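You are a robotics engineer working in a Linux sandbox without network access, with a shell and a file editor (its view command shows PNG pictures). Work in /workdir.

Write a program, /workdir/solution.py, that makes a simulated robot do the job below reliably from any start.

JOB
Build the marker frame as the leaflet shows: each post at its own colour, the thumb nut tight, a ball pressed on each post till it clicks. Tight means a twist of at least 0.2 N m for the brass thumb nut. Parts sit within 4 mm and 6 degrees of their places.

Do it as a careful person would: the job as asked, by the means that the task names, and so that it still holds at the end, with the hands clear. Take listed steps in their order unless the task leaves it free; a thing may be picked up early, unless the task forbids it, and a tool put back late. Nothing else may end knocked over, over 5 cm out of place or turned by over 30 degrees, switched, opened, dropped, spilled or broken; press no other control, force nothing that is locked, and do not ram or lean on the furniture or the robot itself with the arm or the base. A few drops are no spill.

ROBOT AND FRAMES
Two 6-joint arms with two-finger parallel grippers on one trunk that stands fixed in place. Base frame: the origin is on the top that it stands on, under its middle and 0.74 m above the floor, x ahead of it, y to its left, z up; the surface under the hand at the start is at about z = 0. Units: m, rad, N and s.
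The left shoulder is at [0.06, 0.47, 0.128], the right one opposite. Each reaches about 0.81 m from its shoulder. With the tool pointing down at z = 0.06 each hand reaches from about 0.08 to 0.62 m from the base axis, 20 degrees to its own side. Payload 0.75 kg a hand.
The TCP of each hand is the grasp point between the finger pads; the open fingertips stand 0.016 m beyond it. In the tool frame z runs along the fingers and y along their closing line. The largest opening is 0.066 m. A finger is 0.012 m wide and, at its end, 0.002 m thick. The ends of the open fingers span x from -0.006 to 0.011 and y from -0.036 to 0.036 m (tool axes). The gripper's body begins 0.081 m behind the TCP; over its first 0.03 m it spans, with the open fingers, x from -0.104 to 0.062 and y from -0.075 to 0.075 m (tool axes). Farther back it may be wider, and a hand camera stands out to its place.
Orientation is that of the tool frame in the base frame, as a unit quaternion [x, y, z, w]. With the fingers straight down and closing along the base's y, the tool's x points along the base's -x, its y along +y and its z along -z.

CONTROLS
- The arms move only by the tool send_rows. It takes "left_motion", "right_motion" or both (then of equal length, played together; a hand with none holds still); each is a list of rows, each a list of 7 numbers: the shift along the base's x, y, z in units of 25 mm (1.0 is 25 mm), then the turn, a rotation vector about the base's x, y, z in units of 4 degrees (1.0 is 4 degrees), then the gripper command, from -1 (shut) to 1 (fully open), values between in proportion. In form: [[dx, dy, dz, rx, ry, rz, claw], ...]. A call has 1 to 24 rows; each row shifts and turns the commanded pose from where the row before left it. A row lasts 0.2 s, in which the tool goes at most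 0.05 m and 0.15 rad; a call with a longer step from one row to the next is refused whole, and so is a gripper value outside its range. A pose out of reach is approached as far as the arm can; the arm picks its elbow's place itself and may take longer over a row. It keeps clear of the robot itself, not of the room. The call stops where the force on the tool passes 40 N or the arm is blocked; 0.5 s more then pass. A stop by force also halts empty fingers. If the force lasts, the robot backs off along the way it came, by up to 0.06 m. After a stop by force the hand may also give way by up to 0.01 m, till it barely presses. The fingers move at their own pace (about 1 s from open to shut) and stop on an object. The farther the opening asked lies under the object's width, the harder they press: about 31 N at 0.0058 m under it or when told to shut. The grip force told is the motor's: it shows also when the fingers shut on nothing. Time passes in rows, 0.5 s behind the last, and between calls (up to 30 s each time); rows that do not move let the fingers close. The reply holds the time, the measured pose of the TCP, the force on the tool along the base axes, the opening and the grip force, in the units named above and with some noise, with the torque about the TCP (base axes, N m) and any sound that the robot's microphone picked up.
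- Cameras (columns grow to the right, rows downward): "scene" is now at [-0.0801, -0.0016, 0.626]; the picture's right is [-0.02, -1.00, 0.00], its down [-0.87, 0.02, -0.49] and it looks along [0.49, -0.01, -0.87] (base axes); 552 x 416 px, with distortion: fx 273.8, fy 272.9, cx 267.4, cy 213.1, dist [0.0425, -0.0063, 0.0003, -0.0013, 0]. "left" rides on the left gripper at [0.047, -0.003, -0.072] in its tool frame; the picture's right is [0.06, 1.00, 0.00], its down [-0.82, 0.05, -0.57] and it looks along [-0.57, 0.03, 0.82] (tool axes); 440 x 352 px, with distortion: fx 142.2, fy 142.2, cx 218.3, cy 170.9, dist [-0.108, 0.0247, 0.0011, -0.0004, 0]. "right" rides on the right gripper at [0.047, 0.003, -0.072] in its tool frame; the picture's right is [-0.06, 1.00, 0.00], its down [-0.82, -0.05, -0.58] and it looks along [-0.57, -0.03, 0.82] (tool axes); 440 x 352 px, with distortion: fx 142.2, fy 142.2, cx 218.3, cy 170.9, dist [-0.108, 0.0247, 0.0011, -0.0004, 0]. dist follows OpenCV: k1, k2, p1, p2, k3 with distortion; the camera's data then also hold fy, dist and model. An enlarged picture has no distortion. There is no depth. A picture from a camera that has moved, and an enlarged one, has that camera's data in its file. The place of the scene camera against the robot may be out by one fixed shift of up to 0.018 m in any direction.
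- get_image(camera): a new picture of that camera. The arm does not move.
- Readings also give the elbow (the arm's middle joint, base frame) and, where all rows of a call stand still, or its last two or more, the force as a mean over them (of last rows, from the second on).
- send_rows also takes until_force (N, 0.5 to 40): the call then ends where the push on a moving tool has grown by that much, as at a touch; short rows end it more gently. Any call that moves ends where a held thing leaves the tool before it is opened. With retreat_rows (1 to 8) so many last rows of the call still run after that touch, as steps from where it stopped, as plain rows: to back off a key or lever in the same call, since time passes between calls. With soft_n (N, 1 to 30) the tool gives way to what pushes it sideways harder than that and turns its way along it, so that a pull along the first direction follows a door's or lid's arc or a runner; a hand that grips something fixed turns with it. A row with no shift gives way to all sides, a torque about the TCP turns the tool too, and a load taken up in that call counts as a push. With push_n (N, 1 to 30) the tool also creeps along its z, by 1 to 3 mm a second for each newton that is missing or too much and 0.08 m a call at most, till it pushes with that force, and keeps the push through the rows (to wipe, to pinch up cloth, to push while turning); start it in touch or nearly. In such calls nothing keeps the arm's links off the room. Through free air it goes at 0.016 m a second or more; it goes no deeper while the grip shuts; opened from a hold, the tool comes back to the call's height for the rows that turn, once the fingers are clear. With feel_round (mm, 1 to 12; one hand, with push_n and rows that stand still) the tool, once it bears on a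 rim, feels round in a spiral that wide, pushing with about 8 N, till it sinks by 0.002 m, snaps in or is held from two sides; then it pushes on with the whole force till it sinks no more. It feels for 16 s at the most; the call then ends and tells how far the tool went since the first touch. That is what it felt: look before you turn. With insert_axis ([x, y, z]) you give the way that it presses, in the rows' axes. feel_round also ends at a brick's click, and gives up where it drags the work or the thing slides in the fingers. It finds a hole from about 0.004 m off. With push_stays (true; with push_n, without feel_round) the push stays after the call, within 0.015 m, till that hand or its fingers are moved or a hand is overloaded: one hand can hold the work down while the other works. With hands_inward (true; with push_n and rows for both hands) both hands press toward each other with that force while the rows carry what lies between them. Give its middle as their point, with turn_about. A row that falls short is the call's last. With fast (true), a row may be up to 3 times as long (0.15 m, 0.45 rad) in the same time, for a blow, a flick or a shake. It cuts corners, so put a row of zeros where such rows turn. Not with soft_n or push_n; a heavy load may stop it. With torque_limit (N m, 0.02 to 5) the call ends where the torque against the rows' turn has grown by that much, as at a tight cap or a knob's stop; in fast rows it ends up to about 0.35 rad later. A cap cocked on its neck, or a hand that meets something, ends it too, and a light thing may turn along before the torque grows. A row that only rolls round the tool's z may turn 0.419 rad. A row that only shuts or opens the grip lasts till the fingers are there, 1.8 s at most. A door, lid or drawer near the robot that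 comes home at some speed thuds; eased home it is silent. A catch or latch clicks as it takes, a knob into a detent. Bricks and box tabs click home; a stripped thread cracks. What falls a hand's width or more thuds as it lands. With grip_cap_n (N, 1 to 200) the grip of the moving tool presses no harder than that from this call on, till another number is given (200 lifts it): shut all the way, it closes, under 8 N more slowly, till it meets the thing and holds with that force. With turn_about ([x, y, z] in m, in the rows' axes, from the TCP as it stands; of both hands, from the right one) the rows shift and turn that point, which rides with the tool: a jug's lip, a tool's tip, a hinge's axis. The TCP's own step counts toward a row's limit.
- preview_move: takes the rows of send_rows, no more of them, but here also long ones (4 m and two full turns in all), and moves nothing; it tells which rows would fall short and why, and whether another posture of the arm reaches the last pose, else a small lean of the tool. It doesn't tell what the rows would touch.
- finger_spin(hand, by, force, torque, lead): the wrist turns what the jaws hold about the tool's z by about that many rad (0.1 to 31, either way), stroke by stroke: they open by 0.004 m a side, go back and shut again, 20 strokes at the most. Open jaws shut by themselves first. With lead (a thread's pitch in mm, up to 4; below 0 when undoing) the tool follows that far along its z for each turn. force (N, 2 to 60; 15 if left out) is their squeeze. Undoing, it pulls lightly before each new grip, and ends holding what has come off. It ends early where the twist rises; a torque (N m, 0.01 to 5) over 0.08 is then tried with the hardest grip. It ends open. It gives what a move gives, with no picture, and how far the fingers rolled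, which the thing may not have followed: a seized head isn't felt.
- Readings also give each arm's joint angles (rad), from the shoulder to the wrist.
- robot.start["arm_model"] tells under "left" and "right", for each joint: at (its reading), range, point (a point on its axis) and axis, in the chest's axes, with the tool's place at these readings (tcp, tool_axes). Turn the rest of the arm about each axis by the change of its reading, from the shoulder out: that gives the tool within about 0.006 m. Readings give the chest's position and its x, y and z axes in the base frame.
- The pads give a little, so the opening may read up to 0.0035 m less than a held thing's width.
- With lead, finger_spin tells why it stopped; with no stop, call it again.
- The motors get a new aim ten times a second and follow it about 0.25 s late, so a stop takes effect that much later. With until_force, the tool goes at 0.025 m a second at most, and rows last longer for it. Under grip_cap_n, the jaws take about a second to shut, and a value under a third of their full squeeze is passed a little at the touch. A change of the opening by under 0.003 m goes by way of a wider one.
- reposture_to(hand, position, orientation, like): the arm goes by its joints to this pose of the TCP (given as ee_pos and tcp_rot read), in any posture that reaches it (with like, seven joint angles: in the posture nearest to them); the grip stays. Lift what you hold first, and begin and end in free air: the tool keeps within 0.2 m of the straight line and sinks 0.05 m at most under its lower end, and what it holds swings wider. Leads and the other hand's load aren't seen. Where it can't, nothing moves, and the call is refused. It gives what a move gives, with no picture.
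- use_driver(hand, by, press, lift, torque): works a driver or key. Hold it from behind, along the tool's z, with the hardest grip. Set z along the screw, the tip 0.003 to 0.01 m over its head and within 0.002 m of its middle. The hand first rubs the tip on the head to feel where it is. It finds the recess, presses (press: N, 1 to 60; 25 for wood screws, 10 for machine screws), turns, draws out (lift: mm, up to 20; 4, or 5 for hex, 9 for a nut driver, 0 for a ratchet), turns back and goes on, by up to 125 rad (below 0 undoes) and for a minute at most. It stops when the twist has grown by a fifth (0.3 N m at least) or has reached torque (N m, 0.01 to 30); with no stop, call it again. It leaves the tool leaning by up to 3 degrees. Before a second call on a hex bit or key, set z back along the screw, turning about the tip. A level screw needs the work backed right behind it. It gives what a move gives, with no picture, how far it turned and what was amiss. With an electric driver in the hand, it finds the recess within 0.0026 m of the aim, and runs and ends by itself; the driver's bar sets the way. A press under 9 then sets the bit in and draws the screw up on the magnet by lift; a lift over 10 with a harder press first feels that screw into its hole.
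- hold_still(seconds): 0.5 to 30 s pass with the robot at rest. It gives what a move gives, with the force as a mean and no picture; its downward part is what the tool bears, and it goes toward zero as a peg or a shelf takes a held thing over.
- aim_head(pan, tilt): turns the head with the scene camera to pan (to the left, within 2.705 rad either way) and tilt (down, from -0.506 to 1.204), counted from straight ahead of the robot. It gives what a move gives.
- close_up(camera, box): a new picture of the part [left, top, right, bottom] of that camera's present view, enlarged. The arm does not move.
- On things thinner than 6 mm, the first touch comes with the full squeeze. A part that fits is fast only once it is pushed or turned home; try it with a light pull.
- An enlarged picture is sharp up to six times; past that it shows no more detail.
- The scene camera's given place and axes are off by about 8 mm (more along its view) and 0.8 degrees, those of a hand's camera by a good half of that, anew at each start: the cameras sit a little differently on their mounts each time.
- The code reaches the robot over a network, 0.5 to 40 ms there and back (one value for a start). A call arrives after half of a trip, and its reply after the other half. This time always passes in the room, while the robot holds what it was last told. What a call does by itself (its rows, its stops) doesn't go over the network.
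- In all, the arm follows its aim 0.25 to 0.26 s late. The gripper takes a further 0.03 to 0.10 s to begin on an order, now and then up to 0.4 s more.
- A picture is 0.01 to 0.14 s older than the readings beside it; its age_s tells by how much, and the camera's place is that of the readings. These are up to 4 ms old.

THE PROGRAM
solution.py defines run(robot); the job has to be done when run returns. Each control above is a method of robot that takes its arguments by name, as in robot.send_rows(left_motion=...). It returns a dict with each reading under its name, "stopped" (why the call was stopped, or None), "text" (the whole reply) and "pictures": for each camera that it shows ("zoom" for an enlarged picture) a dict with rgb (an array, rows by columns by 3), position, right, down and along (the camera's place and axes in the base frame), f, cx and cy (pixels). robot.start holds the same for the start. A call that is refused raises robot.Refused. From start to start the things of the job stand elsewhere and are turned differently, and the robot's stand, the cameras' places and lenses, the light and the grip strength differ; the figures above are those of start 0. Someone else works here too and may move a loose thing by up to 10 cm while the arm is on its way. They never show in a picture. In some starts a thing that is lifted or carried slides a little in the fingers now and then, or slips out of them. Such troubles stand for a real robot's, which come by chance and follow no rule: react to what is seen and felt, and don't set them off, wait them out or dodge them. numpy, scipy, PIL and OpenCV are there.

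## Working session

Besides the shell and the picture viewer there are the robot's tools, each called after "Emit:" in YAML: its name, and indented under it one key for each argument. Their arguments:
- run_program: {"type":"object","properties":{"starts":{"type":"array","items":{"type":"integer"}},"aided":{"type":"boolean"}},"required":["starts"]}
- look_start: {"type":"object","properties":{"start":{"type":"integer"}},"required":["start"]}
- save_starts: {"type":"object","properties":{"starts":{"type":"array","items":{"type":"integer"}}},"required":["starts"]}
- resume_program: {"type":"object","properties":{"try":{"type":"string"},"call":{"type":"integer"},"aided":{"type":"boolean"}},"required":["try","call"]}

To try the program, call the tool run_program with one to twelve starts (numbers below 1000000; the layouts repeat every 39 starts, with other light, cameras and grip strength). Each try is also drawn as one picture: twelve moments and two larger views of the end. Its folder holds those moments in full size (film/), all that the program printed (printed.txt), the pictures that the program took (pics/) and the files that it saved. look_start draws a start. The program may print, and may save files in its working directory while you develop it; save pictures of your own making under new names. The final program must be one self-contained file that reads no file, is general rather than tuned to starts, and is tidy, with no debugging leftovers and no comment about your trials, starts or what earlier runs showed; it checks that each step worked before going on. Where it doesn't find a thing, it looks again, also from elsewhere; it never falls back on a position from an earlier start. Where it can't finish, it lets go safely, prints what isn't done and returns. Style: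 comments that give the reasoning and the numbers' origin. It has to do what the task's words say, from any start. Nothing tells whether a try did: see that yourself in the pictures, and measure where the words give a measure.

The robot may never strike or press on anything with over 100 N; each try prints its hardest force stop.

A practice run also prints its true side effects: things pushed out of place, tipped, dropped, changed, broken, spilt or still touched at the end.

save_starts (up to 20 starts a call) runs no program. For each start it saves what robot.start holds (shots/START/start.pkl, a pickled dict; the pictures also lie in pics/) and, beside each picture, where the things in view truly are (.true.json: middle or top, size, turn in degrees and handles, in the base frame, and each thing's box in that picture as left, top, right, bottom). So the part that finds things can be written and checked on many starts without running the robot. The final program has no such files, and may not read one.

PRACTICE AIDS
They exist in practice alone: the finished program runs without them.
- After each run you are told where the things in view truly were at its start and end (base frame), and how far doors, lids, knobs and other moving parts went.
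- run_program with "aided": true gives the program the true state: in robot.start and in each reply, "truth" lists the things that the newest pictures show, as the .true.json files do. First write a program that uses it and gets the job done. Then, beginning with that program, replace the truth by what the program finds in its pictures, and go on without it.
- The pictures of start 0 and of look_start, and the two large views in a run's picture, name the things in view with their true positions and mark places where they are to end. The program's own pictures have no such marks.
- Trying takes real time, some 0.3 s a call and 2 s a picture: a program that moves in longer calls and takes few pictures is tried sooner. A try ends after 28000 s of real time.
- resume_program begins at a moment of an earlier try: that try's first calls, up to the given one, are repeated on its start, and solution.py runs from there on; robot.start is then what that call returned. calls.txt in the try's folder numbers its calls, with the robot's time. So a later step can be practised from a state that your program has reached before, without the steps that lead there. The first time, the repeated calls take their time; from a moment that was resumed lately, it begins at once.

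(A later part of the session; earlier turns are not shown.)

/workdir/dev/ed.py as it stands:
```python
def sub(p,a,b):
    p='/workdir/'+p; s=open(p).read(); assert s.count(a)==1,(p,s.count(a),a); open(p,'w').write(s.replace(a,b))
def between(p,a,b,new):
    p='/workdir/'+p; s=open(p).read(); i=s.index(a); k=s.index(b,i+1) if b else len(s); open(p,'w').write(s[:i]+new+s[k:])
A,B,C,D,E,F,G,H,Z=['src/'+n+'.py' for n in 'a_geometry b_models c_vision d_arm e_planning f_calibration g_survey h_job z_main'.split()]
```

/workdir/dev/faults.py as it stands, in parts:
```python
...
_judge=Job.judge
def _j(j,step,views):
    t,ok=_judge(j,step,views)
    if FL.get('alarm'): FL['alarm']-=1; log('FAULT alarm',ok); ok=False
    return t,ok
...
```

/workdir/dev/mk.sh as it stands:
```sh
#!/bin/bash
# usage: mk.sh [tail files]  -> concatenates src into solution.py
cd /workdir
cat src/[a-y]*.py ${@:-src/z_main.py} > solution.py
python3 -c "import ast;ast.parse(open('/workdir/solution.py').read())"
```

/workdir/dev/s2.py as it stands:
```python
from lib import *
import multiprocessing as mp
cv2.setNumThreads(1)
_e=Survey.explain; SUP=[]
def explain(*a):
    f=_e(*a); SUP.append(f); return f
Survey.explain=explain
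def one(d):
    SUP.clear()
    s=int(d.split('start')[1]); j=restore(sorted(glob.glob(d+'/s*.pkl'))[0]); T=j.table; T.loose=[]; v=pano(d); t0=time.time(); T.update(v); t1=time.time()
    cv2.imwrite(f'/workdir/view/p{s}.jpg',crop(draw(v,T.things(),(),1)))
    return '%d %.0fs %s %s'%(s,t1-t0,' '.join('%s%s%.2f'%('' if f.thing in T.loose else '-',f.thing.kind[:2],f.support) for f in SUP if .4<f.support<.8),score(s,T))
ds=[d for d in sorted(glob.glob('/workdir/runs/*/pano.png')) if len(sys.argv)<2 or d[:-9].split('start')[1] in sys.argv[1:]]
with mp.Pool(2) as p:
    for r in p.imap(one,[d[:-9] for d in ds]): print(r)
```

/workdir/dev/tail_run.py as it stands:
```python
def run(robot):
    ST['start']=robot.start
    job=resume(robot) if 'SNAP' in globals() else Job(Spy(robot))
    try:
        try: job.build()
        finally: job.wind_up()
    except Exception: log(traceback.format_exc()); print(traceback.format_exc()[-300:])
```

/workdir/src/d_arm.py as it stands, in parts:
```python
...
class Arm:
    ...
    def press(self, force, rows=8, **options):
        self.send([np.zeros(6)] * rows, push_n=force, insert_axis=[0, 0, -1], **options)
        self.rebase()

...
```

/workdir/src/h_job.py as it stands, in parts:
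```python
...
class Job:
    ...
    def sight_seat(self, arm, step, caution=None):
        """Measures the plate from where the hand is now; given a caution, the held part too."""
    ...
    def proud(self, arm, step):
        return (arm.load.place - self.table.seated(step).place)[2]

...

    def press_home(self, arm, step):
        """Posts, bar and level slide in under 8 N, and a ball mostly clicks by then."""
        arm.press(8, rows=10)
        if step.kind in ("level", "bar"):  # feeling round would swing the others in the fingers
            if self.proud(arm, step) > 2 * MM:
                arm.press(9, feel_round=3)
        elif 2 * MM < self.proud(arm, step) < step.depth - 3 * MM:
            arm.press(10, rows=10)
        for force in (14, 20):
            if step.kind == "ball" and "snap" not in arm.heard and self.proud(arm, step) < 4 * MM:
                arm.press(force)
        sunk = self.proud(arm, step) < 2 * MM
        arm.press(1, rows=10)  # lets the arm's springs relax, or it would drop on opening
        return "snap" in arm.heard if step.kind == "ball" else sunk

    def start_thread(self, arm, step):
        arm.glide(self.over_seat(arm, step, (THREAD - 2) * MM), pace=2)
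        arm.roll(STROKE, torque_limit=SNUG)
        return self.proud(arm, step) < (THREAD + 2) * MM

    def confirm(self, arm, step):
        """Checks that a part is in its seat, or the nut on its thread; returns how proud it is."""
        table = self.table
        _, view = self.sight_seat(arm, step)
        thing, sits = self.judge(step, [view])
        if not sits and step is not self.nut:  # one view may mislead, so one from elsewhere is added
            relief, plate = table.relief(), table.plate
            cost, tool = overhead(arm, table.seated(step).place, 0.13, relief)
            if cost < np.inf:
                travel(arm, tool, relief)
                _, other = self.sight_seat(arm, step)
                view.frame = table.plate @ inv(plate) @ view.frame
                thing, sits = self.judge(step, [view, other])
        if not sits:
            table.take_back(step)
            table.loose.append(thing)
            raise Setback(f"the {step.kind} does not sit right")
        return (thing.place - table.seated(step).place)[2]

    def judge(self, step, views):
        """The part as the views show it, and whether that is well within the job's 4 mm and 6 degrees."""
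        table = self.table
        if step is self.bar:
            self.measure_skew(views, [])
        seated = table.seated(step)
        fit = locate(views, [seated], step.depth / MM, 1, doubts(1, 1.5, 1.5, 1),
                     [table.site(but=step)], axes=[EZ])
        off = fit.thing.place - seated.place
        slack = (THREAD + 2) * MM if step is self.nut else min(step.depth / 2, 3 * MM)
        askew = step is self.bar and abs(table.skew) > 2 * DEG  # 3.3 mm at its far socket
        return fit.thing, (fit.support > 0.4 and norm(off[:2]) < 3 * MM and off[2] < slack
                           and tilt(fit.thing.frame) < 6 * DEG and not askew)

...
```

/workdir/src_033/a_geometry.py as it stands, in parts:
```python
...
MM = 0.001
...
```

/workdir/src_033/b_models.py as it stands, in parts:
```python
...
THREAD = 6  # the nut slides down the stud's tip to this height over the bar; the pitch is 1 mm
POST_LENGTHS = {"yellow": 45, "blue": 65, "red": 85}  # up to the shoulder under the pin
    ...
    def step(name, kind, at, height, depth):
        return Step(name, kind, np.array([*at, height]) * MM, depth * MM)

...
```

```bash
cd /workdir && cat > dev/e44.py <<'EOF'
from ed import *
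between(H,'    def press_home(self','    def start_thread','''    def press_home(self, arm, step):
        """Posts, bar and level slide in under 8 N, and a ball mostly clicks by then."""
        arm.press(8, rows=10)
        entered = False
        if step.kind == "ball":
            for force in (14, 20):
                if "snap" not in arm.heard and self.proud(arm, step) < 4 * MM:
                    arm.press(force)
        elif step.kind in POST_LENGTHS:
            # One that stops halfway is either stiff in its socket, or has swung aside on the rim.
            if 2 * MM < self.proud(arm, step) < step.depth - 3 * MM:
                _, entered = self.judge(step, self.sight_seat(arm, step)[1:], step.depth - 3 * MM)
                if entered:
                    arm.press(12, rows=10)
        elif self.proud(arm, step) > 2 * MM:  # only these are held firmly enough to feel round
            arm.press(9, feel_round=3)
        entered |= self.proud(arm, step) < 2 * MM
        arm.press(1, rows=10)  # lets the arm's springs relax, or it would drop on opening
        return "snap" in arm.heard if step.kind == "ball" else entered

''')
sub(H,'''        _, view = self.sight_seat(arm, step)
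        thing, sits = self.judge(step, [view])
''','''        slack = (THREAD + 2) * MM if step is self.nut else min(step.depth / 2, 3 * MM)
        _, view = self.sight_seat(arm, step)
        thing, sits = self.judge(step, [view], slack)
''')
sub(H,"self.judge(step, [view, other])","self.judge(step, [view, other], slack)")
sub(H,'''    def judge(self, step, views):
        """The part as the views show it, and whether that is well within the job's 4 mm and 6 degrees."""
''','''    def judge(self, step, views, slack):
        """The part as the views show it, and whether it is less than `slack` proud
        and otherwise well within the job's 4 mm and 6 degrees."""
''')
sub(H,'''        slack = (THREAD + 2) * MM if step is self.nut else min(step.depth / 2, 3 * MM)
        askew''','''        askew''')
EOF
cd dev && python3 e44.py && sed -i 's/def _j(j,step,views):/def _j(j,step,views,slack):/; s/t,ok=_judge(j,step,views)/t,ok=_judge(j,step,views,slack)/' faults.py && time python3 s2.py; cd ..; tail -30 runs/033_start31/log.txt | cut -c1-250
```

```text
12 3s bl0.79 ye0.63 ye0.77 ba0.70 ba0.79 worst 5.8 
14 3s ye0.79 ba0.71 ba0.79 ba0.79 worst 2.1 
19 3s ba0.70 ba0.79 worst 2.1 
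2 3s nu0.78 ye0.77 ba0.65 worst 4.5 
21 3s bl0.71 ye0.67 ba0.63 ba0.66 worst 2.4 
24 3s bl0.73 bl0.76 ye0.74 ye0.75 ba0.66 ba0.76 ba0.68 worst 3.3 
26 3s bl0.76 bl0.73 ye0.74 ba0.72 ba0.74 ba0.58 worst 5.1 
30 3s bl0.71 bl0.74 ye0.77 ye0.64 ba0.74 ba0.74 -ba0.56 worst 2.5 
32 3s ba0.52 ba0.75 worst 1.8 
33 3s bl0.71 ba0.77 ba0.79 ba0.77 ba0.76 ba0.79 ba0.76 worst 3.1 
6 3s ba0.67 ba0.79 worst 5.0 
9 3s ba0.72 ba0.79 ba0.74 ba0.79 worst 4.2 
1407 #1312  home True [ 0.6  2.2  0.4  1.3 -0.5  0. ]
1418 #1331  survey plate[177  12   0] t0 tray[ 269 -232    0] t0 rack[173 208   0] t0 ball[249 -82  12] t125
1418 #1331  o213
1418 #1331  PRINT Setback: no ball lies so that a hand can bring it to its place
1418 #1346  survey plate[177  12   0] t0 tray[ 269 -232    0] t0 rack[173 208   0] t0 ball[249 -82  12] t125
1418 #1346  o214
1418 #1346  PRINT Setback: no ball lies so that a hand can bring it to its place
1418 #1361  survey plate[177  12   0] t0 tray[ 269 -232    0] t0 rack[173 208   0] t0 ball[249 -82  12] t125
1418 #1361  o215
1433 #1365  found ball[178 556  17] t0 ball[154 564  12] t100 ball[145 597  12] t72 o216
1441 #1367  PLAN ball on the yellow post at (-58, 0) mm on the bar left cost 15.6 ball[145 597  12] t72 lean 103 via ball[ 378 -100   12] t72
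1452 #1369  {} F [-1.2, -1.2, 5.0] T [0.76, 0.05, 0.0] w 0.0384 ['stopped in row 13 (left hand): the force on the tool passed its limit at 47 N (the readings are from after the stop); the commanded pose is now the measured one']
1452 #1369  PRINT Setback: the left arm was stopped: stopped in row 13 (left hand): the force on the tool passed its limit at 47 N (the readings are from after the stop); the commanded pose is now the measured one
1460 #1386  survey plate[177  12   0] t0 tray[ 269 -232    0] t0 rack[173 208   0] t0 ball[249 -82  12] t125
1460 #1386  o217
1460 #1386  PRINT Setback: no ball lies so that a hand can bring it to its place
1460 #1401  survey plate[177  12   0] t0 tray[ 269 -232    0] t0 rack[173 208   0] t0 ball[249 -82  12] t125
1460 #1401  o218
1460 #1401  PRINT Setback: no ball lies so that a hand can bring it to its place
1460 #1416  survey plate[177  12   0] t0 tray[ 269 -232    0] t0 rack[174 208   0] t0 ball[249 -82  12] t125
1460 #1416  o219
1474 #1420  found ball[179 555  18] t0 ball[160 580  12] t100 o220
1482 #1422  PRINT Setback: no ball lies so that a hand can bring it to its place
1482 #1437  survey plate[177  12   0] t0 tray[ 269 -232    0] t0 rack[174 208   0] t0 ball[249 -82  12] t125
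1482 #1437  o221
1482 #1437  PRINT Setback: no ball lies so that a hand can bring it to its place
1482 #1452  survey plate[177  12   0] t0 tray[ 269 -232    0] t0 rack[173 208   0] t0 ball[249 -82  12] t125
1482 #1452  o222
1482 #1452  PRINT Setback: no ball lies so that a hand can bring it to its place
1482 #1452  PRINT Not done: ball on the yellow post at (-58, 0) mm on the bar
real	0m19.922s
user	0m37.501s
sys	0m0.686s
```

```bash
cd /workdir && dev/mk.sh dev/hook.py dev/tail_run.py && cd dev && timeout 500 python3 p6.py 3 12 2 19 2>&1 | tail -12 | cut -c1-250
```

```text
3 15s levL9/-12 nutR11/-12> yelL5/-12
12 13s nutR9/12>
2 12s nutR15/78>
19 39s levL20/155> levL10/45 nutR12/-25> balR13/119>
```

Emit:
run_program:
  starts: [100,101,102,103,104,105,106,107,108,109,110,111]

```text
start 100: the program ran to its end; ended at 1245 s after 1141 calls; force stops 0; side effects: none; picture: runs/034_start100/film.png
truly, at the start (base frame, m): marker plate middle [0.346, 0.027, 0.055], turned 72.0 degrees; bubble level middle [0.186, 0.339, 0.009], turned -68.0 degrees; cross bar middle [0.402, -0.256, 0.015], turned -105.0 degrees; medium blue post middle [0.282, 0.303, 0.04], turned -113.0 degrees; short yellow post middle [0.3, 0.344, 0.03], turned -113.0 degrees; long red post middle [0.347, 0.226, 0.05], turned -113.0 degrees; medium blue post middle [0.365, 0.267, 0.04], turned -113.0 degrees; short yellow post middle [0.265, 0.262, 0.03], turned -113.0 degrees; long red post middle [0.383, 0.309, 0.05], turned -113.0 degrees; brass thumb nut middle [0.251, -0.347, 0.017], turned -24.0 degrees; marker ball middle [0.264, -0.158, 0.025], turned -19.0 degrees; marker ball middle [0.057, -0.127, 0.015], turned -38.0 degrees; marker ball middle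 [0.219, -0.272, 0.025], turned -114.0 degrees; marker ball middle [0.139, -0.067, 0.015], turned 11.0 degrees; marker ball middle [0.285, -0.246, 0.025], turned -114.0 degrees; marker ball middle [0.265, -0.292, 0.025], turned -114.0 degrees
truly, at the end (base frame, m): marker plate middle [0.345, 0.028, 0.055], turned 71.0 degrees; bubble level middle [0.365, 0.087, 0.023], turned 50.0 degrees; cross bar middle [0.351, 0.046, 0.099], turned 71.0 degrees; medium blue post middle [0.367, -0.058, 0.05], turned 168.0 degrees; short yellow post middle [0.326, -0.027, 0.122], turned -177.0 degrees; long red post middle [0.376, 0.118, 0.142], turned -117.0 degrees; medium blue post middle [0.3, 0.044, 0.05], turned -86.0 degrees; short yellow post middle [0.415, 0.084, 0.04], turned -131.0 degrees; long red post middle [0.276, -0.028, 0.06], turned -116.0 degrees; brass thumb nut middle [0.345, 0.028, 0.103], turned 39.0 degrees; marker ball middle [0.276, -0.028, 0.114], turned 39.0 degrees; marker ball middle [0.415, 0.084, 0.074], turned 2.0 degrees; marker ball middle [0.376, 0.118, 0.196], turned -14.0 degrees; marker ball middle [0.3, 0.044, 0.094], turned 1.0 degrees; marker ball middle [0.367, -0.058, 0.094], turned -147.0 degrees; marker ball middle [0.326, -0.027, 0.156], turned -56.0 degrees
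Setback: the ball is not where it was seen
The marker frame is built.

start 101: the program ran to its end; ended at 1211 s after 1082 calls; force stops 0; side effects: none; picture: runs/034_start101/film.png
truly, at the start (base frame, m): marker plate middle [0.179, 0.131, 0.055], turned -103.0 degrees; bubble level middle [0.117, 0.341, 0.009], turned 45.0 degrees; cross bar middle [0.376, -0.109, 0.015], turned -91.0 degrees; medium blue post middle [0.214, 0.409, 0.04], turned -74.0 degrees; short yellow post middle [0.201, 0.452, 0.03], turned -74.0 degrees; long red post middle [0.313, 0.39, 0.05], turned -74.0 degrees; medium blue post middle [0.3, 0.434, 0.04], turned -74.0 degrees; short yellow post middle [0.226, 0.366, 0.03], turned -74.0 degrees; long red post middle [0.288, 0.477, 0.05], turned -74.0 degrees; brass thumb nut middle [0.086, -0.265, 0.007], turned 125.0 degrees; marker ball middle [0.038, 0.091, 0.015], turned -137.0 degrees; marker ball middle [0.058, -0.077, 0.015], turned -75.0 degrees; marker ball middle [0.038, -0.143, 0.015], turned 57.0 degrees; marker ball middle [0.225, -0.095, 0.025], turned -88.0 degrees; marker ball middle [0.227, -0.145, 0.025], turned -88.0 degrees; marker ball middle [0.226, -0.239, 0.025], turned -90.0 degrees
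truly, at the end (base frame, m): marker plate middle [0.179, 0.131, 0.055], turned -103.0 degrees; bubble level middle [0.165, 0.07, 0.023], turned 32.0 degrees; cross bar middle [0.175, 0.113, 0.099], turned -103.0 degrees; medium blue post middle [0.149, 0.215, 0.05], turned -117.0 degrees; short yellow post middle [0.192, 0.188, 0.122], turned -118.0 degrees; long red post middle [0.242, 0.193, 0.06], turned -88.0 degrees; medium blue post middle [0.226, 0.12, 0.05], turned -27.0 degrees; short yellow post middle [0.115, 0.068, 0.04], turned 3.0 degrees; long red post middle [0.158, 0.038, 0.142], turned -146.0 degrees; brass thumb nut middle [0.179, 0.131, 0.103], turned -162.0 degrees; marker ball middle [0.226, 0.12, 0.094], turned -135.0 degrees; marker ball middle [0.116, 0.068, 0.074], turned -73.0 degrees; marker ball middle [0.149, 0.215, 0.094], turned 89.0 degrees; marker ball middle [0.242, 0.193, 0.114], turned -71.0 degrees; marker ball middle [0.158, 0.038, 0.196], turned -56.0 degrees; marker ball middle [0.192, 0.188, 0.156], turned -177.0 degrees
The marker frame is built.

start 102: the program ran to its end; ended at 1138 s after 1076 calls; force stops 0; side effects: none; picture: runs/034_start102/film.png
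truly, at the start (base frame, m): marker plate middle [0.204, 0.24, 0.055], turned -78.0 degrees; bubble level middle [0.256, 0.592, 0.009], turned -103.0 degrees; cross bar middle [0.443, -0.07, 0.015], turned 102.0 degrees; medium blue post middle [0.239, 0.476, 0.04], turned -91.0 degrees; short yellow post middle [0.239, 0.521, 0.03], turned -91.0 degrees; long red post middle [0.328, 0.429, 0.05], turned -91.0 degrees; medium blue post middle [0.329, 0.474, 0.04], turned -91.0 degrees; short yellow post middle [0.238, 0.431, 0.03], turned -91.0 degrees; long red post middle [0.329, 0.519, 0.05], turned -91.0 degrees; brass thumb nut middle [0.099, -0.035, 0.007], turned -56.0 degrees; marker ball middle [0.008, 0.136, 0.015], turned 100.0 degrees; marker ball middle [0.153, 0.023, 0.015], turned -30.0 degrees; marker ball middle [0.162, -0.087, 0.015], turned -54.0 degrees; marker ball middle [0.25, 0.06, 0.025], turned 90.0 degrees; marker ball middle [0.27, 0.0, 0.025], turned -90.0 degrees; marker ball middle [0.299, -0.084, 0.025], turned -52.0 degrees
truly, at the end (base frame, m): marker plate middle [0.205, 0.243, 0.055], turned -77.0 degrees; bubble level middle [0.219, 0.183, 0.023], turned 136.0 degrees; cross bar middle [0.209, 0.225, 0.099], turned -76.0 degrees; medium blue post middle [0.141, 0.305, 0.05], turned -150.0 degrees; short yellow post middle [0.175, 0.159, 0.04], turned 178.0 degrees; long red post middle [0.227, 0.151, 0.142], turned -151.0 degrees; short yellow post middle [0.191, 0.299, 0.122], turned -135.0 degrees; long red post middle [0.234, 0.327, 0.06], turned 179.0 degrees; brass thumb nut middle [0.205, 0.243, 0.103], turned 78.0 degrees; marker ball middle [0.191, 0.299, 0.156], turned 101.0 degrees; marker ball middle [0.234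, 0.327, 0.114], turned -1.0 degrees; marker ball middle [0.227, 0.151, 0.196], turned -70.0 degrees; marker ball middle [0.175, 0.159, 0.074], turned 75.0 degrees; marker ball middle [0.252, 0.254, 0.094], turned -59.0 degrees; marker ball middle [0.141, 0.305, 0.094], turned -157.0 degrees; post block middle [0.282, 0.455, 0.009], turned -91.0 degrees
The marker frame is built.

start 103: the program ran to its end; ended at 1202 s after 1127 calls; force stops 0; side effects: none; picture: runs/034_start103/film.png
truly, at the start (base frame, m): marker plate middle [0.347, 0.043, 0.055], turned 17.0 degrees; bubble level middle [0.122, 0.118, 0.009], turned -161.0 degrees; cross bar middle [0.41, -0.252, 0.015], turned -92.0 degrees; medium blue post middle [0.144, 0.266, 0.04], turned -80.0 degrees; short yellow post middle [0.136, 0.31, 0.03], turned -80.0 degrees; long red post middle [0.24, 0.237, 0.05], turned -80.0 degrees; medium blue post middle [0.233, 0.281, 0.04], turned -80.0 degrees; short yellow post middle [0.152, 0.222, 0.03], turned -80.0 degrees; long red post middle [0.225, 0.326, 0.05], turned -80.0 degrees; brass thumb nut middle [0.241, -0.354, 0.017], turned -96.0 degrees; marker ball middle [0.183, -0.014, 0.015], turned 58.0 degrees; marker ball middle [0.246, -0.22, 0.025], turned -100.0 degrees; marker ball middle [0.202, -0.288, 0.015], turned -127.0 degrees; marker ball middle [0.217, -0.081, 0.015], turned 168.0 degrees; marker ball middle [0.295, -0.229, 0.025], turned -100.0 degrees; marker ball middle [0.286, -0.278, 0.025], turned -100.0 degrees
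truly, at the end (base frame, m): marker plate middle [0.347, 0.043, 0.055], turned 17.0 degrees; cross bar middle [0.364, 0.048, 0.099], turned 18.0 degrees; medium blue post middle [0.29, -0.025, 0.05], turned -157.0 degrees; short yellow post middle [0.291, 0.025, 0.122], turned 158.0 degrees; long red post middle [0.261, 0.067, 0.06], turned -70.0 degrees; medium blue post middle [0.333, 0.089, 0.05], turned -92.0 degrees; short yellow post middle [0.433, 0.019, 0.04], turned -49.0 degrees; long red post middle [0.437, 0.071, 0.142], turned 28.0 degrees; brass thumb nut middle [0.347, 0.043, 0.103], turned 32.0 degrees; marker ball middle [0.261, 0.067, 0.114], turned 76.0 degrees; marker ball middle [0.433, 0.019, 0.074], turned -37.0 degrees; marker ball middle [0.291, 0.025, 0.156], turned 135.0 degrees; marker ball middle [0.333, 0.089, 0.094], turned -175.0 degrees; marker ball middle [0.29, -0.025, 0.094], turned -111.0 degrees; marker ball middle [0.437, 0.071, 0.196], turned 158.0 degrees; flat sieve middle [0.28, -0.57, 0.02], turned -90.0 degrees
The marker frame is built.

start 104: the program ran to its end; ended at 1158 s after 1058 calls; force stops 0; side effects: none; picture: runs/034_start104/film.png
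truly, at the start (base frame, m): marker plate middle [0.275, 0.245, 0.055], turned -174.0 degrees; bubble level middle [0.142, 0.37, 0.009], turned 143.0 degrees; cross bar middle [0.429, 0.067, 0.015], turned 82.0 degrees; medium blue post middle [0.273, 0.48, 0.04], turned -55.0 degrees; short yellow post middle [0.247, 0.517, 0.03], turned -55.0 degrees; long red post middle [0.372, 0.495, 0.05], turned -55.0 degrees; medium blue post middle [0.346, 0.532, 0.04], turned -55.0 degrees; short yellow post middle [0.298, 0.443, 0.03], turned -55.0 degrees; long red post middle [0.321, 0.569, 0.05], turned -55.0 degrees; brass thumb nut middle [0.266, -0.188, 0.007], turned -39.0 degrees; marker ball middle [0.047, 0.183, 0.015], turned 160.0 degrees; marker ball middle [0.071, 0.079, 0.015], turned -2.0 degrees; marker ball middle [0.082, 0.019, 0.015], turned -98.0 degrees; marker ball middle [0.267, 0.055, 0.025], turned -89.0 degrees; marker ball middle [0.269, 0.005, 0.025], turned -89.0 degrees; marker ball middle [0.27, -0.045, 0.025], turned -89.0 degrees
truly, at the end (base frame, m): marker plate middle [0.275, 0.245, 0.055], turned -174.0 degrees; bubble level middle [0.214, 0.238, 0.023], turned 58.0 degrees; cross bar middle [0.256, 0.243, 0.099], turned -174.0 degrees; medium blue post middle [0.344, 0.3, 0.05], turned -94.0 degrees; short yellow post middle [0.195, 0.285, 0.04], turned -80.0 degrees; long red post middle [0.354, 0.205, 0.06], turned -79.0 degrees; medium blue post middle [0.28, 0.197, 0.05], turned -111.0 degrees; short yellow post middle [0.332, 0.251, 0.122], turned -124.0 degrees; long red post middle [0.18, 0.235, 0.142], turned -141.0 degrees; brass thumb nut middle [0.275, 0.245, 0.103], turned 129.0 degrees; marker ball middle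 [0.332, 0.251, 0.156], turned -87.0 degrees; marker ball middle [0.344, 0.3, 0.094], turned 34.0 degrees; marker ball middle [0.18, 0.235, 0.196], turned 13.0 degrees; marker ball middle [0.28, 0.197, 0.094], turned -83.0 degrees; marker ball middle [0.195, 0.285, 0.074], turned -142.0 degrees; marker ball middle [0.354, 0.205, 0.114], turned -53.0 degrees
Setback: the yellow is not where it was seen
Setback: the ball lies otherwise than it seemed from afar
The marker frame is built.

start 105: the program ran to its end; ended at 670 s after 568 calls; force stops 0; side effects: none; picture: runs/034_start105/film.png
truly, at the start (base frame, m): marker plate middle [0.322, 0.014, 0.055], turned 98.0 degrees; bubble level middle [0.368, 0.214, 0.009], turned -10.0 degrees; cross bar middle [0.359, -0.305, 0.025], turned -115.0 degrees; medium blue post middle [0.189, 0.274, 0.04], turned -97.0 degrees; short yellow post middle [0.194, 0.319, 0.03], turned -97.0 degrees; long red post middle [0.273, 0.219, 0.05], turned -97.0 degrees; medium blue post middle [0.278, 0.264, 0.04], turned -97.0 degrees; short yellow post middle [0.184, 0.23, 0.03], turned -97.0 degrees; long red post middle [0.283, 0.309, 0.05], turned -97.0 degrees; brass thumb nut middle [0.249, -0.424, 0.007], turned -175.0 degrees; marker ball middle [0.151, -0.044, 0.015], turned -100.0 degrees; marker ball middle [0.145, -0.197, 0.015], turned 161.0 degrees; marker ball middle [0.226, -0.3, 0.025], turned -140.0 degrees; marker ball middle [0.277, -0.15, 0.025], turned -87.0 degrees; marker ball middle [0.28, -0.2, 0.025], turned -87.0 degrees; marker ball middle [0.282, -0.25, 0.025], turned -87.0 degrees
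truly, at the end (base frame, m): marker plate middle [0.322, 0.014, 0.055], turned 98.0 degrees; bubble level middle [0.313, 0.075, 0.023], turned -74.0 degrees; cross bar middle [0.359, -0.305, 0.025], turned -115.0 degrees; medium blue post middle [0.38, -0.054, 0.05], turned 135.0 degrees; short yellow post middle [0.194, 0.319, 0.03], turned -97.0 degrees; long red post middle [0.273, 0.219, 0.05], turned -97.0 degrees; medium blue post middle [0.274, 0.007, 0.05], turned -57.0 degrees; short yellow post middle [0.358, 0.095, 0.04], turned -87.0 degrees; long red post middle [0.242, -0.052, 0.014], turned 59.0 degrees; brass thumb nut middle [0.249, -0.424, 0.007], turned -175.0 degrees; marker ball middle [0.058, -0.31, 0.013], turned 127.0 degrees; marker ball middle [0.145, -0.197, 0.015], turned 161.0 degrees; marker ball middle [0.226, -0.3, 0.025], turned -140.0 degrees; marker ball middle [0.277, -0.15, 0.025], turned -87.0 degrees; marker ball middle [0.28, -0.2, 0.025], turned -87.0 degrees; marker ball middle [0.282, -0.25, 0.025], turned -87.0 degrees
Setback: the ball does not go in
Setback: the right arm was stopped: row 3 (row 3: the arm would meet the robot's body; short by 0.018 m and 0.0 rad)
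Setback: the right arm was stopped: row 1 (row 1: the arm would meet the robot's body; short by 0.021 m and 0.0 rad)
Setback: the right arm was stopped: row 1 (row 1: the arm would meet the robot's body; short by 0.021 m and 0.0 rad)
Setback: the right arm was stopped: row 1 (row 1: the arm would meet the robot's body; short by 0.02 m and 0.0 rad)
Setback: the right arm was stopped: row 1 (row 1: the arm would meet the robot's body; short by 0.021 m and 0.0 rad)
Setback: the right arm was stopped: row 1 (row 1: the arm would meet the robot's body; short by 0.021 m and 0.0 rad)
Setback: the right arm was stopped: row 1 (row 1: the arm would meet the robot's body; short by 0.02 m and 0.0 rad)
Setback: the right arm was stopped: row 1 (row 1: the arm would meet the robot's body; short by 0.021 m and 0.0 rad)
Setback: the right arm was stopped: row 1 (row 1: the arm would meet the robot's body; short by 0.021 m and 0.0 rad)
Setback: the right arm was stopped: row 1 (row 1: the arm would meet the robot's body; short by 0.021 m and 0.0 rad)
Setback: the right arm was stopped: row 1 (row 1: the arm would meet the robot's body; short by 0.021 m and 0.0 rad)
Not done: red post at (-75, 48) mm on the plate; ball on the red post at (-75, 48) mm on the plate; ball on the blue post at (0, 48) mm on the plate; ball on the yellow post at (75, -48) mm on the plate; ball on the blue post at (-75, -48) mm on the plate; cross bar; thumb nut; red post at (96, 0) mm on the bar; yellow post at (-58, 0) mm on the bar; ball on the red post at (96, 0) mm on the bar; ball on the yellow post at (-58, 0) mm on the bar; tightening the nut

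start 106: the program ran to its end; ended at 1200 s after 1067 calls; force stops 0; side effects: none; picture: runs/034_start106/film.png
truly, at the start (base frame, m): marker plate middle [0.245, 0.011, 0.055], turned 12.0 degrees; bubble level middle [0.425, -0.079, 0.009], turned -30.0 degrees; cross bar middle [0.419, -0.252, 0.021], turned 139.0 degrees; medium blue post middle [0.11, 0.242, 0.04], turned -67.0 degrees; short yellow post middle [0.092, 0.283, 0.03], turned -67.0 degrees; long red post middle [0.21, 0.235, 0.05], turned -67.0 degrees; medium blue post middle [0.193, 0.276, 0.04], turned -67.0 degrees; short yellow post middle [0.127, 0.2, 0.03], turned -67.0 degrees; long red post middle [0.175, 0.318, 0.05], turned -67.0 degrees; brass thumb nut middle [0.063, -0.329, 0.007], turned 31.0 degrees; marker ball middle [0.089, -0.046, 0.015], turned 160.0 degrees; marker ball middle [0.233, -0.188, 0.025], turned -94.0 degrees; marker ball middle [0.121, -0.218, 0.015], turned -119.0 degrees; marker ball middle [0.287, -0.142, 0.025], turned -94.0 degrees; marker ball middle [0.283, -0.192, 0.025], turned -94.0 degrees; marker ball middle [0.279, -0.242, 0.025], turned -94.0 degrees
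truly, at the end (base frame, m): marker plate middle [0.245, 0.011, 0.055], turned 12.0 degrees; bubble level middle [0.306, 0.024, 0.023], turned 117.0 degrees; cross bar middle [0.263, 0.014, 0.099], turned 12.0 degrees; medium blue post middle [0.182, -0.052, 0.05], turned -71.0 degrees; short yellow post middle [0.188, -0.001, 0.122], turned 67.0 degrees; long red post middle [0.162, 0.042, 0.06], turned -88.0 degrees; medium blue post middle [0.235, 0.058, 0.05], turned -86.0 degrees; short yellow post middle [0.329, -0.02, 0.04], turned -71.0 degrees; long red post middle [0.338, 0.03, 0.142], turned 48.0 degrees; brass thumb nut middle [0.245, 0.011, 0.103], turned 144.0 degrees; marker ball middle [0.235, 0.058, 0.094], turned 126.0 degrees; marker ball middle [0.329, -0.02, 0.074], turned -68.0 degrees; marker ball middle [0.338, 0.03, 0.196], turned 102.0 degrees; marker ball middle [0.162, 0.042, 0.114], turned -84.0 degrees; marker ball middle [0.182, -0.052, 0.094], turned -97.0 degrees; marker ball middle [0.188, -0.001, 0.156], turned -37.0 degrees
The marker frame is built.

start 107: the program ran to its end; ended at 1247 s after 1065 calls; force stops 0; side effects: none; picture: runs/034_start107/film.png
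truly, at the start (base frame, m): marker plate middle [0.322, 0.075, 0.055], turned 175.0 degrees; bubble level middle [0.174, 0.374, 0.009], turned -168.0 degrees; cross bar middle [0.346, -0.179, 0.025], turned -82.0 degrees; medium blue post middle [0.317, 0.279, 0.04], turned -89.0 degrees; short yellow post middle [0.316, 0.324, 0.03], turned -89.0 degrees; long red post middle [0.408, 0.237, 0.05], turned -89.0 degrees; medium blue post middle [0.407, 0.282, 0.04], turned -89.0 degrees; short yellow post middle [0.318, 0.234, 0.03], turned -89.0 degrees; long red post middle [0.406, 0.326, 0.05], turned -89.0 degrees; brass thumb nut middle [0.252, -0.299, 0.017], turned -176.0 degrees; marker ball middle [0.09, 0.013, 0.015], turned -4.0 degrees; marker ball middle [0.175, -0.12, 0.015], turned 172.0 degrees; marker ball middle [0.093, -0.241, 0.015], turned -124.0 degrees; marker ball middle [0.15, -0.036, 0.015], turned 137.0 degrees; marker ball middle [0.286, -0.159, 0.025], turned -82.0 degrees; marker ball middle [0.293, -0.208, 0.025], turned -82.0 degrees
truly, at the end (base frame, m): marker plate middle [0.322, 0.075, 0.055], turned 175.0 degrees; bubble level middle [0.26, 0.079, 0.023], turned 66.0 degrees; cross bar middle [0.303, 0.076, 0.099], turned 175.0 degrees; medium blue post middle [0.318, 0.026, 0.05], turned -138.0 degrees; short yellow post middle [0.379, 0.07, 0.122], turned -94.0 degrees; long red post middle [0.227, 0.082, 0.142], turned -124.0 degrees; medium blue post middle [0.4, 0.116, 0.05], turned -95.0 degrees; short yellow post middle [0.251, 0.129, 0.04], turned -108.0 degrees; long red post middle [0.393, 0.021, 0.06], turned -109.0 degrees; brass thumb nut middle [0.322, 0.075, 0.103], turned -37.0 degrees; marker ball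 middle [0.251, 0.129, 0.074], turned 50.0 degrees; marker ball middle [0.4, 0.116, 0.094], turned -179.0 degrees; marker ball middle [0.379, 0.07, 0.156], turned 96.0 degrees; marker ball middle [0.393, 0.021, 0.114], turned 162.0 degrees; marker ball middle [0.318, 0.026, 0.094], turned -71.0 degrees; marker ball middle [0.227, 0.082, 0.196], turned 169.0 degrees
Setback: the nut is not where it was seen
The marker frame is built.

start 108: the program ran to its end; ended at 1443 s after 1311 calls; force stops 0; side effects: none; picture: runs/034_start108/film.png
truly, at the start (base frame, m): marker plate middle [0.197, 0.009, 0.055], turned -27.0 degrees; bubble level middle [0.416, 0.181, 0.009], turned 131.0 degrees; cross bar middle [0.071, -0.232, 0.015], turned 103.0 degrees; medium blue post middle [0.206, 0.261, 0.04], turned -83.0 degrees; short yellow post middle [0.2, 0.306, 0.03], turned -83.0 degrees; long red post middle [0.301, 0.227, 0.05], turned -83.0 degrees; medium blue post middle [0.295, 0.272, 0.04], turned -83.0 degrees; short yellow post middle [0.211, 0.216, 0.03], turned -83.0 degrees; long red post middle [0.29, 0.317, 0.05], turned -83.0 degrees; brass thumb nut middle [0.168, -0.254, 0.007], turned -64.0 degrees; marker ball middle [0.169, -0.185, 0.015], turned -53.0 degrees; marker ball middle [0.253, -0.197, 0.025], turned -96.0 degrees; marker ball middle [0.193, -0.239, 0.014], turned -168.0 degrees; marker ball middle [0.308, -0.153, 0.025], turned -96.0 degrees; marker ball middle [0.303, -0.203, 0.025], turned -96.0 degrees; marker ball middle [0.291, -0.302, 0.025], turned -132.0 degrees
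truly, at the end (base frame, m): marker plate middle [0.197, 0.009, 0.055], turned -27.0 degrees; bubble level middle [0.253, -0.019, 0.023], turned -28.0 degrees; cross bar middle [0.214, 0.0, 0.099], turned -27.0 degrees; medium blue post middle [0.219, 0.051, 0.05], turned -140.0 degrees; short yellow post middle [0.146, 0.035, 0.122], turned -109.0 degrees; long red post middle [0.152, 0.085, 0.06], turned -106.0 degrees; medium blue post middle [0.109, -0.001, 0.05], turned -110.0 degrees; short yellow post middle [0.243, -0.068, 0.04], turned -109.0 degrees; long red post middle [0.282, -0.035, 0.142], turned -152.0 degrees; brass thumb nut middle [0.197, 0.009, 0.103], turned 130.0 degrees; marker ball middle [0.282, -0.035, 0.196], turned -81.0 degrees; marker ball middle [0.243, -0.068, 0.074], turned -62.0 degrees; marker ball middle [0.146, 0.035, 0.156], turned -83.0 degrees; marker ball middle [0.152, 0.085, 0.114], turned -61.0 degrees; marker ball middle [0.219, 0.051, 0.094], turned -48.0 degrees; marker ball middle [0.109, -0.001, 0.094], turned -53.0 degrees
Setback: the ball is not where it was seen
Setback: the ball lies otherwise than it seemed from afar
Setback: the ball lies otherwise than it seemed from afar
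The marker frame is built.

start 109: the program ran to its end; ended at 1200 s after 1143 calls; force stops 0; side effects: none; picture: runs/034_start109/film.png
truly, at the start (base frame, m): marker plate middle [0.178, 0.014, 0.055], turned -6.0 degrees; bubble level middle [0.176, 0.348, 0.009], turned 30.0 degrees; cross bar middle [0.408, -0.281, 0.015], turned -101.0 degrees; medium blue post middle [0.127, 0.225, 0.04], turned -86.0 degrees; short yellow post middle [0.124, 0.27, 0.03], turned -86.0 degrees; long red post middle [0.221, 0.187, 0.05], turned -86.0 degrees; medium blue post middle [0.217, 0.232, 0.04], turned -86.0 degrees; short yellow post middle [0.131, 0.18, 0.03], turned -86.0 degrees; long red post middle [0.214, 0.277, 0.05], turned -86.0 degrees; brass thumb nut middle [0.16, -0.385, 0.007], turned 103.0 degrees; marker ball middle [0.195, -0.103, 0.015], turned 12.0 degrees; marker ball middle [0.124, -0.191, 0.015], turned -13.0 degrees; marker ball middle [0.161, -0.333, 0.015], turned 66.0 degrees; marker ball middle [0.309, -0.011, 0.015], turned 180.0 degrees; marker ball middle [0.27, -0.2, 0.025], turned -90.0 degrees; marker ball middle [0.272, -0.292, 0.025], turned -6.0 degrees
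truly, at the end (base frame, m): marker plate middle [0.178, 0.014, 0.055], turned -6.0 degrees; bubble level middle [0.24, 0.008, 0.023], turned 39.0 degrees; cross bar middle [0.196, 0.012, 0.099], turned -6.0 degrees; medium blue post middle [0.184, 0.061, 0.05], turned -106.0 degrees; short yellow post middle [0.12, 0.02, 0.122], turned -91.0 degrees; long red post middle [0.109, 0.07, 0.06], turned -75.0 degrees; medium blue post middle [0.099, -0.026, 0.05], turned -62.0 degrees; short yellow post middle [0.248, -0.042, 0.04], turned -93.0 degrees; long red post middle [0.273, 0.004, 0.142], turned -106.0 degrees; brass thumb nut middle [0.178, 0.014, 0.103], turned 111.0 degrees; marker ball middle [0.184, 0.061, 0.094], turned 7.0 degrees; marker ball middle [0.273, 0.004, 0.196], turned -80.0 degrees; marker ball middle [0.12, 0.02, 0.156], turned -30.0 degrees; marker ball middle [0.109, 0.07, 0.114], turned 143.0 degrees; marker ball middle [0.248, -0.042, 0.074], turned -36.0 degrees; marker ball middle [0.099, -0.026, 0.094], turned 78.0 degrees
The marker frame is built.

start 110: the program ran to its end; ended at 1127 s after 1045 calls; force stops 0; side effects: none; picture: runs/034_start110/film.png
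truly, at the start (base frame, m): marker plate middle [0.271, 0.133, 0.055], turned -154.0 degrees; bubble level middle [0.356, -0.027, 0.019], turned 154.0 degrees; cross bar middle [0.263, -0.282, 0.015], turned -173.0 degrees; medium blue post middle [0.266, 0.371, 0.04], turned -77.0 degrees; short yellow post middle [0.256, 0.415, 0.03], turned -77.0 degrees; long red post middle [0.364, 0.348, 0.05], turned -77.0 degrees; medium blue post middle [0.354, 0.392, 0.04], turned -77.0 degrees; short yellow post middle [0.277, 0.327, 0.03], turned -77.0 degrees; long red post middle [0.344, 0.435, 0.05], turned -77.0 degrees; brass thumb nut middle [0.265, -0.201, 0.017], turned -88.0 degrees; marker ball middle [0.064, 0.082, 0.015], turned -165.0 degrees; marker ball middle [0.09, -0.035, 0.015], turned -130.0 degrees; marker ball middle [0.238, -0.147, 0.025], turned -88.0 degrees; marker ball middle [0.232, -0.022, 0.025], turned 36.0 degrees; marker ball middle [0.286, -0.095, 0.025], turned -88.0 degrees; marker ball middle [0.288, -0.145, 0.025], turned -88.0 degrees
truly, at the end (base frame, m): marker plate middle [0.271, 0.133, 0.055], turned -154.0 degrees; bubble level middle [0.215, 0.106, 0.023], turned -119.0 degrees; cross bar middle [0.254, 0.125, 0.099], turned -155.0 degrees; medium blue post middle [0.292, 0.09, 0.05], turned -111.0 degrees; short yellow post middle [0.323, 0.158, 0.122], turned -127.0 degrees; long red post middle [0.185, 0.093, 0.142], turned -125.0 degrees; medium blue post middle [0.316, 0.209, 0.05], turned -80.0 degrees; short yellow post middle [0.182, 0.143, 0.04], turned -112.0 degrees; long red post middle [0.359, 0.123, 0.06], turned -97.0 degrees; brass thumb nut middle [0.271, 0.133, 0.103], turned -21.0 degrees;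 marker ball middle [0.182, 0.143, 0.074], turned -154.0 degrees; marker ball middle [0.316, 0.209, 0.094], turned -43.0 degrees; marker ball middle [0.185, 0.093, 0.196], turned -93.0 degrees; marker ball middle [0.359, 0.123, 0.114], turned 18.0 degrees; marker ball middle [0.292, 0.09, 0.094], turned -77.0 degrees; marker ball middle [0.323, 0.158, 0.156], turned -63.0 degrees
The marker frame is built.

start 111: the program ran to its end; ended at 1927 s after 1512 calls; force stops 1, the hardest at 40 N; side effects: none; picture: runs/034_start111/film.png
truly, at the start (base frame, m): marker plate middle [0.293, -0.017, 0.055], turned 11.0 degrees; bubble level middle [0.146, 0.097, 0.009], turned 60.0 degrees; cross bar middle [0.418, -0.349, 0.024], turned -55.0 degrees; medium blue post middle [0.286, 0.316, 0.04], turned -120.0 degrees; short yellow post middle [0.308, 0.355, 0.03], turned -120.0 degrees; long red post middle [0.342, 0.233, 0.05], turned -120.0 degrees; medium blue post middle [0.364, 0.272, 0.04], turned -120.0 degrees; short yellow post middle [0.264, 0.277, 0.03], turned -120.0 degrees; long red post middle [0.386, 0.311, 0.05], turned -120.0 degrees; brass thumb nut middle [0.188, -0.349, 0.007], turned -97.0 degrees; marker ball middle [0.257, -0.19, 0.025], turned -82.0 degrees; marker ball middle [0.146, -0.158, 0.015], turned 161.0 degrees; marker ball middle [0.182, -0.217, 0.015], turned 31.0 degrees; marker ball middle [0.307, -0.184, 0.025], turned -82.0 degrees; marker ball middle [0.313, -0.233, 0.025], turned -82.0 degrees; marker ball middle [0.32, -0.283, 0.025], turned -82.0 degrees
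truly, at the end (base frame, m): marker plate middle [0.336, -0.014, 0.055], turned -4.0 degrees; bubble level middle [0.398, -0.017, 0.023], turned 180.0 degrees; cross bar middle [0.355, -0.015, 0.099], turned -4.0 degrees; medium blue post middle [0.339, 0.034, 0.05], turned -139.0 degrees; short yellow post middle [0.278, -0.01, 0.122], turned 175.0 degrees; long red post middle [0.265, 0.039, 0.06], turned -94.0 degrees; medium blue post middle [0.259, -0.057, 0.05], turned 161.0 degrees; short yellow post middle [0.408, -0.067, 0.04], turned -93.0 degrees; long red post middle [0.431, -0.02, 0.142], turned -20.0 degrees; brass thumb nut middle [0.336, -0.014, 0.103], turned 121.0 degrees; marker ball middle [0.278, -0.01, 0.156], turned -116.0 degrees; marker ball middle [0.259, -0.057, 0.094], turned 111.0 degrees; marker ball middle [0.431, -0.02, 0.196], turned -112.0 degrees; marker ball middle [0.339, 0.034, 0.094], turned -55.0 degrees; marker ball middle [0.265, 0.039, 0.114], turned -87.0 degrees; marker ball middle [0.408, -0.067, 0.074], turned -25.0 degrees
Setback: the level does not go in
Setback: the left arm was stopped: stopped in row 2 (left hand): the force on the tool passed its limit at 40 N (the readings are from after the stop); the commanded pose is now the measured one
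Setback: the ball lies otherwise than it seemed from afar
The marker frame is built.
```

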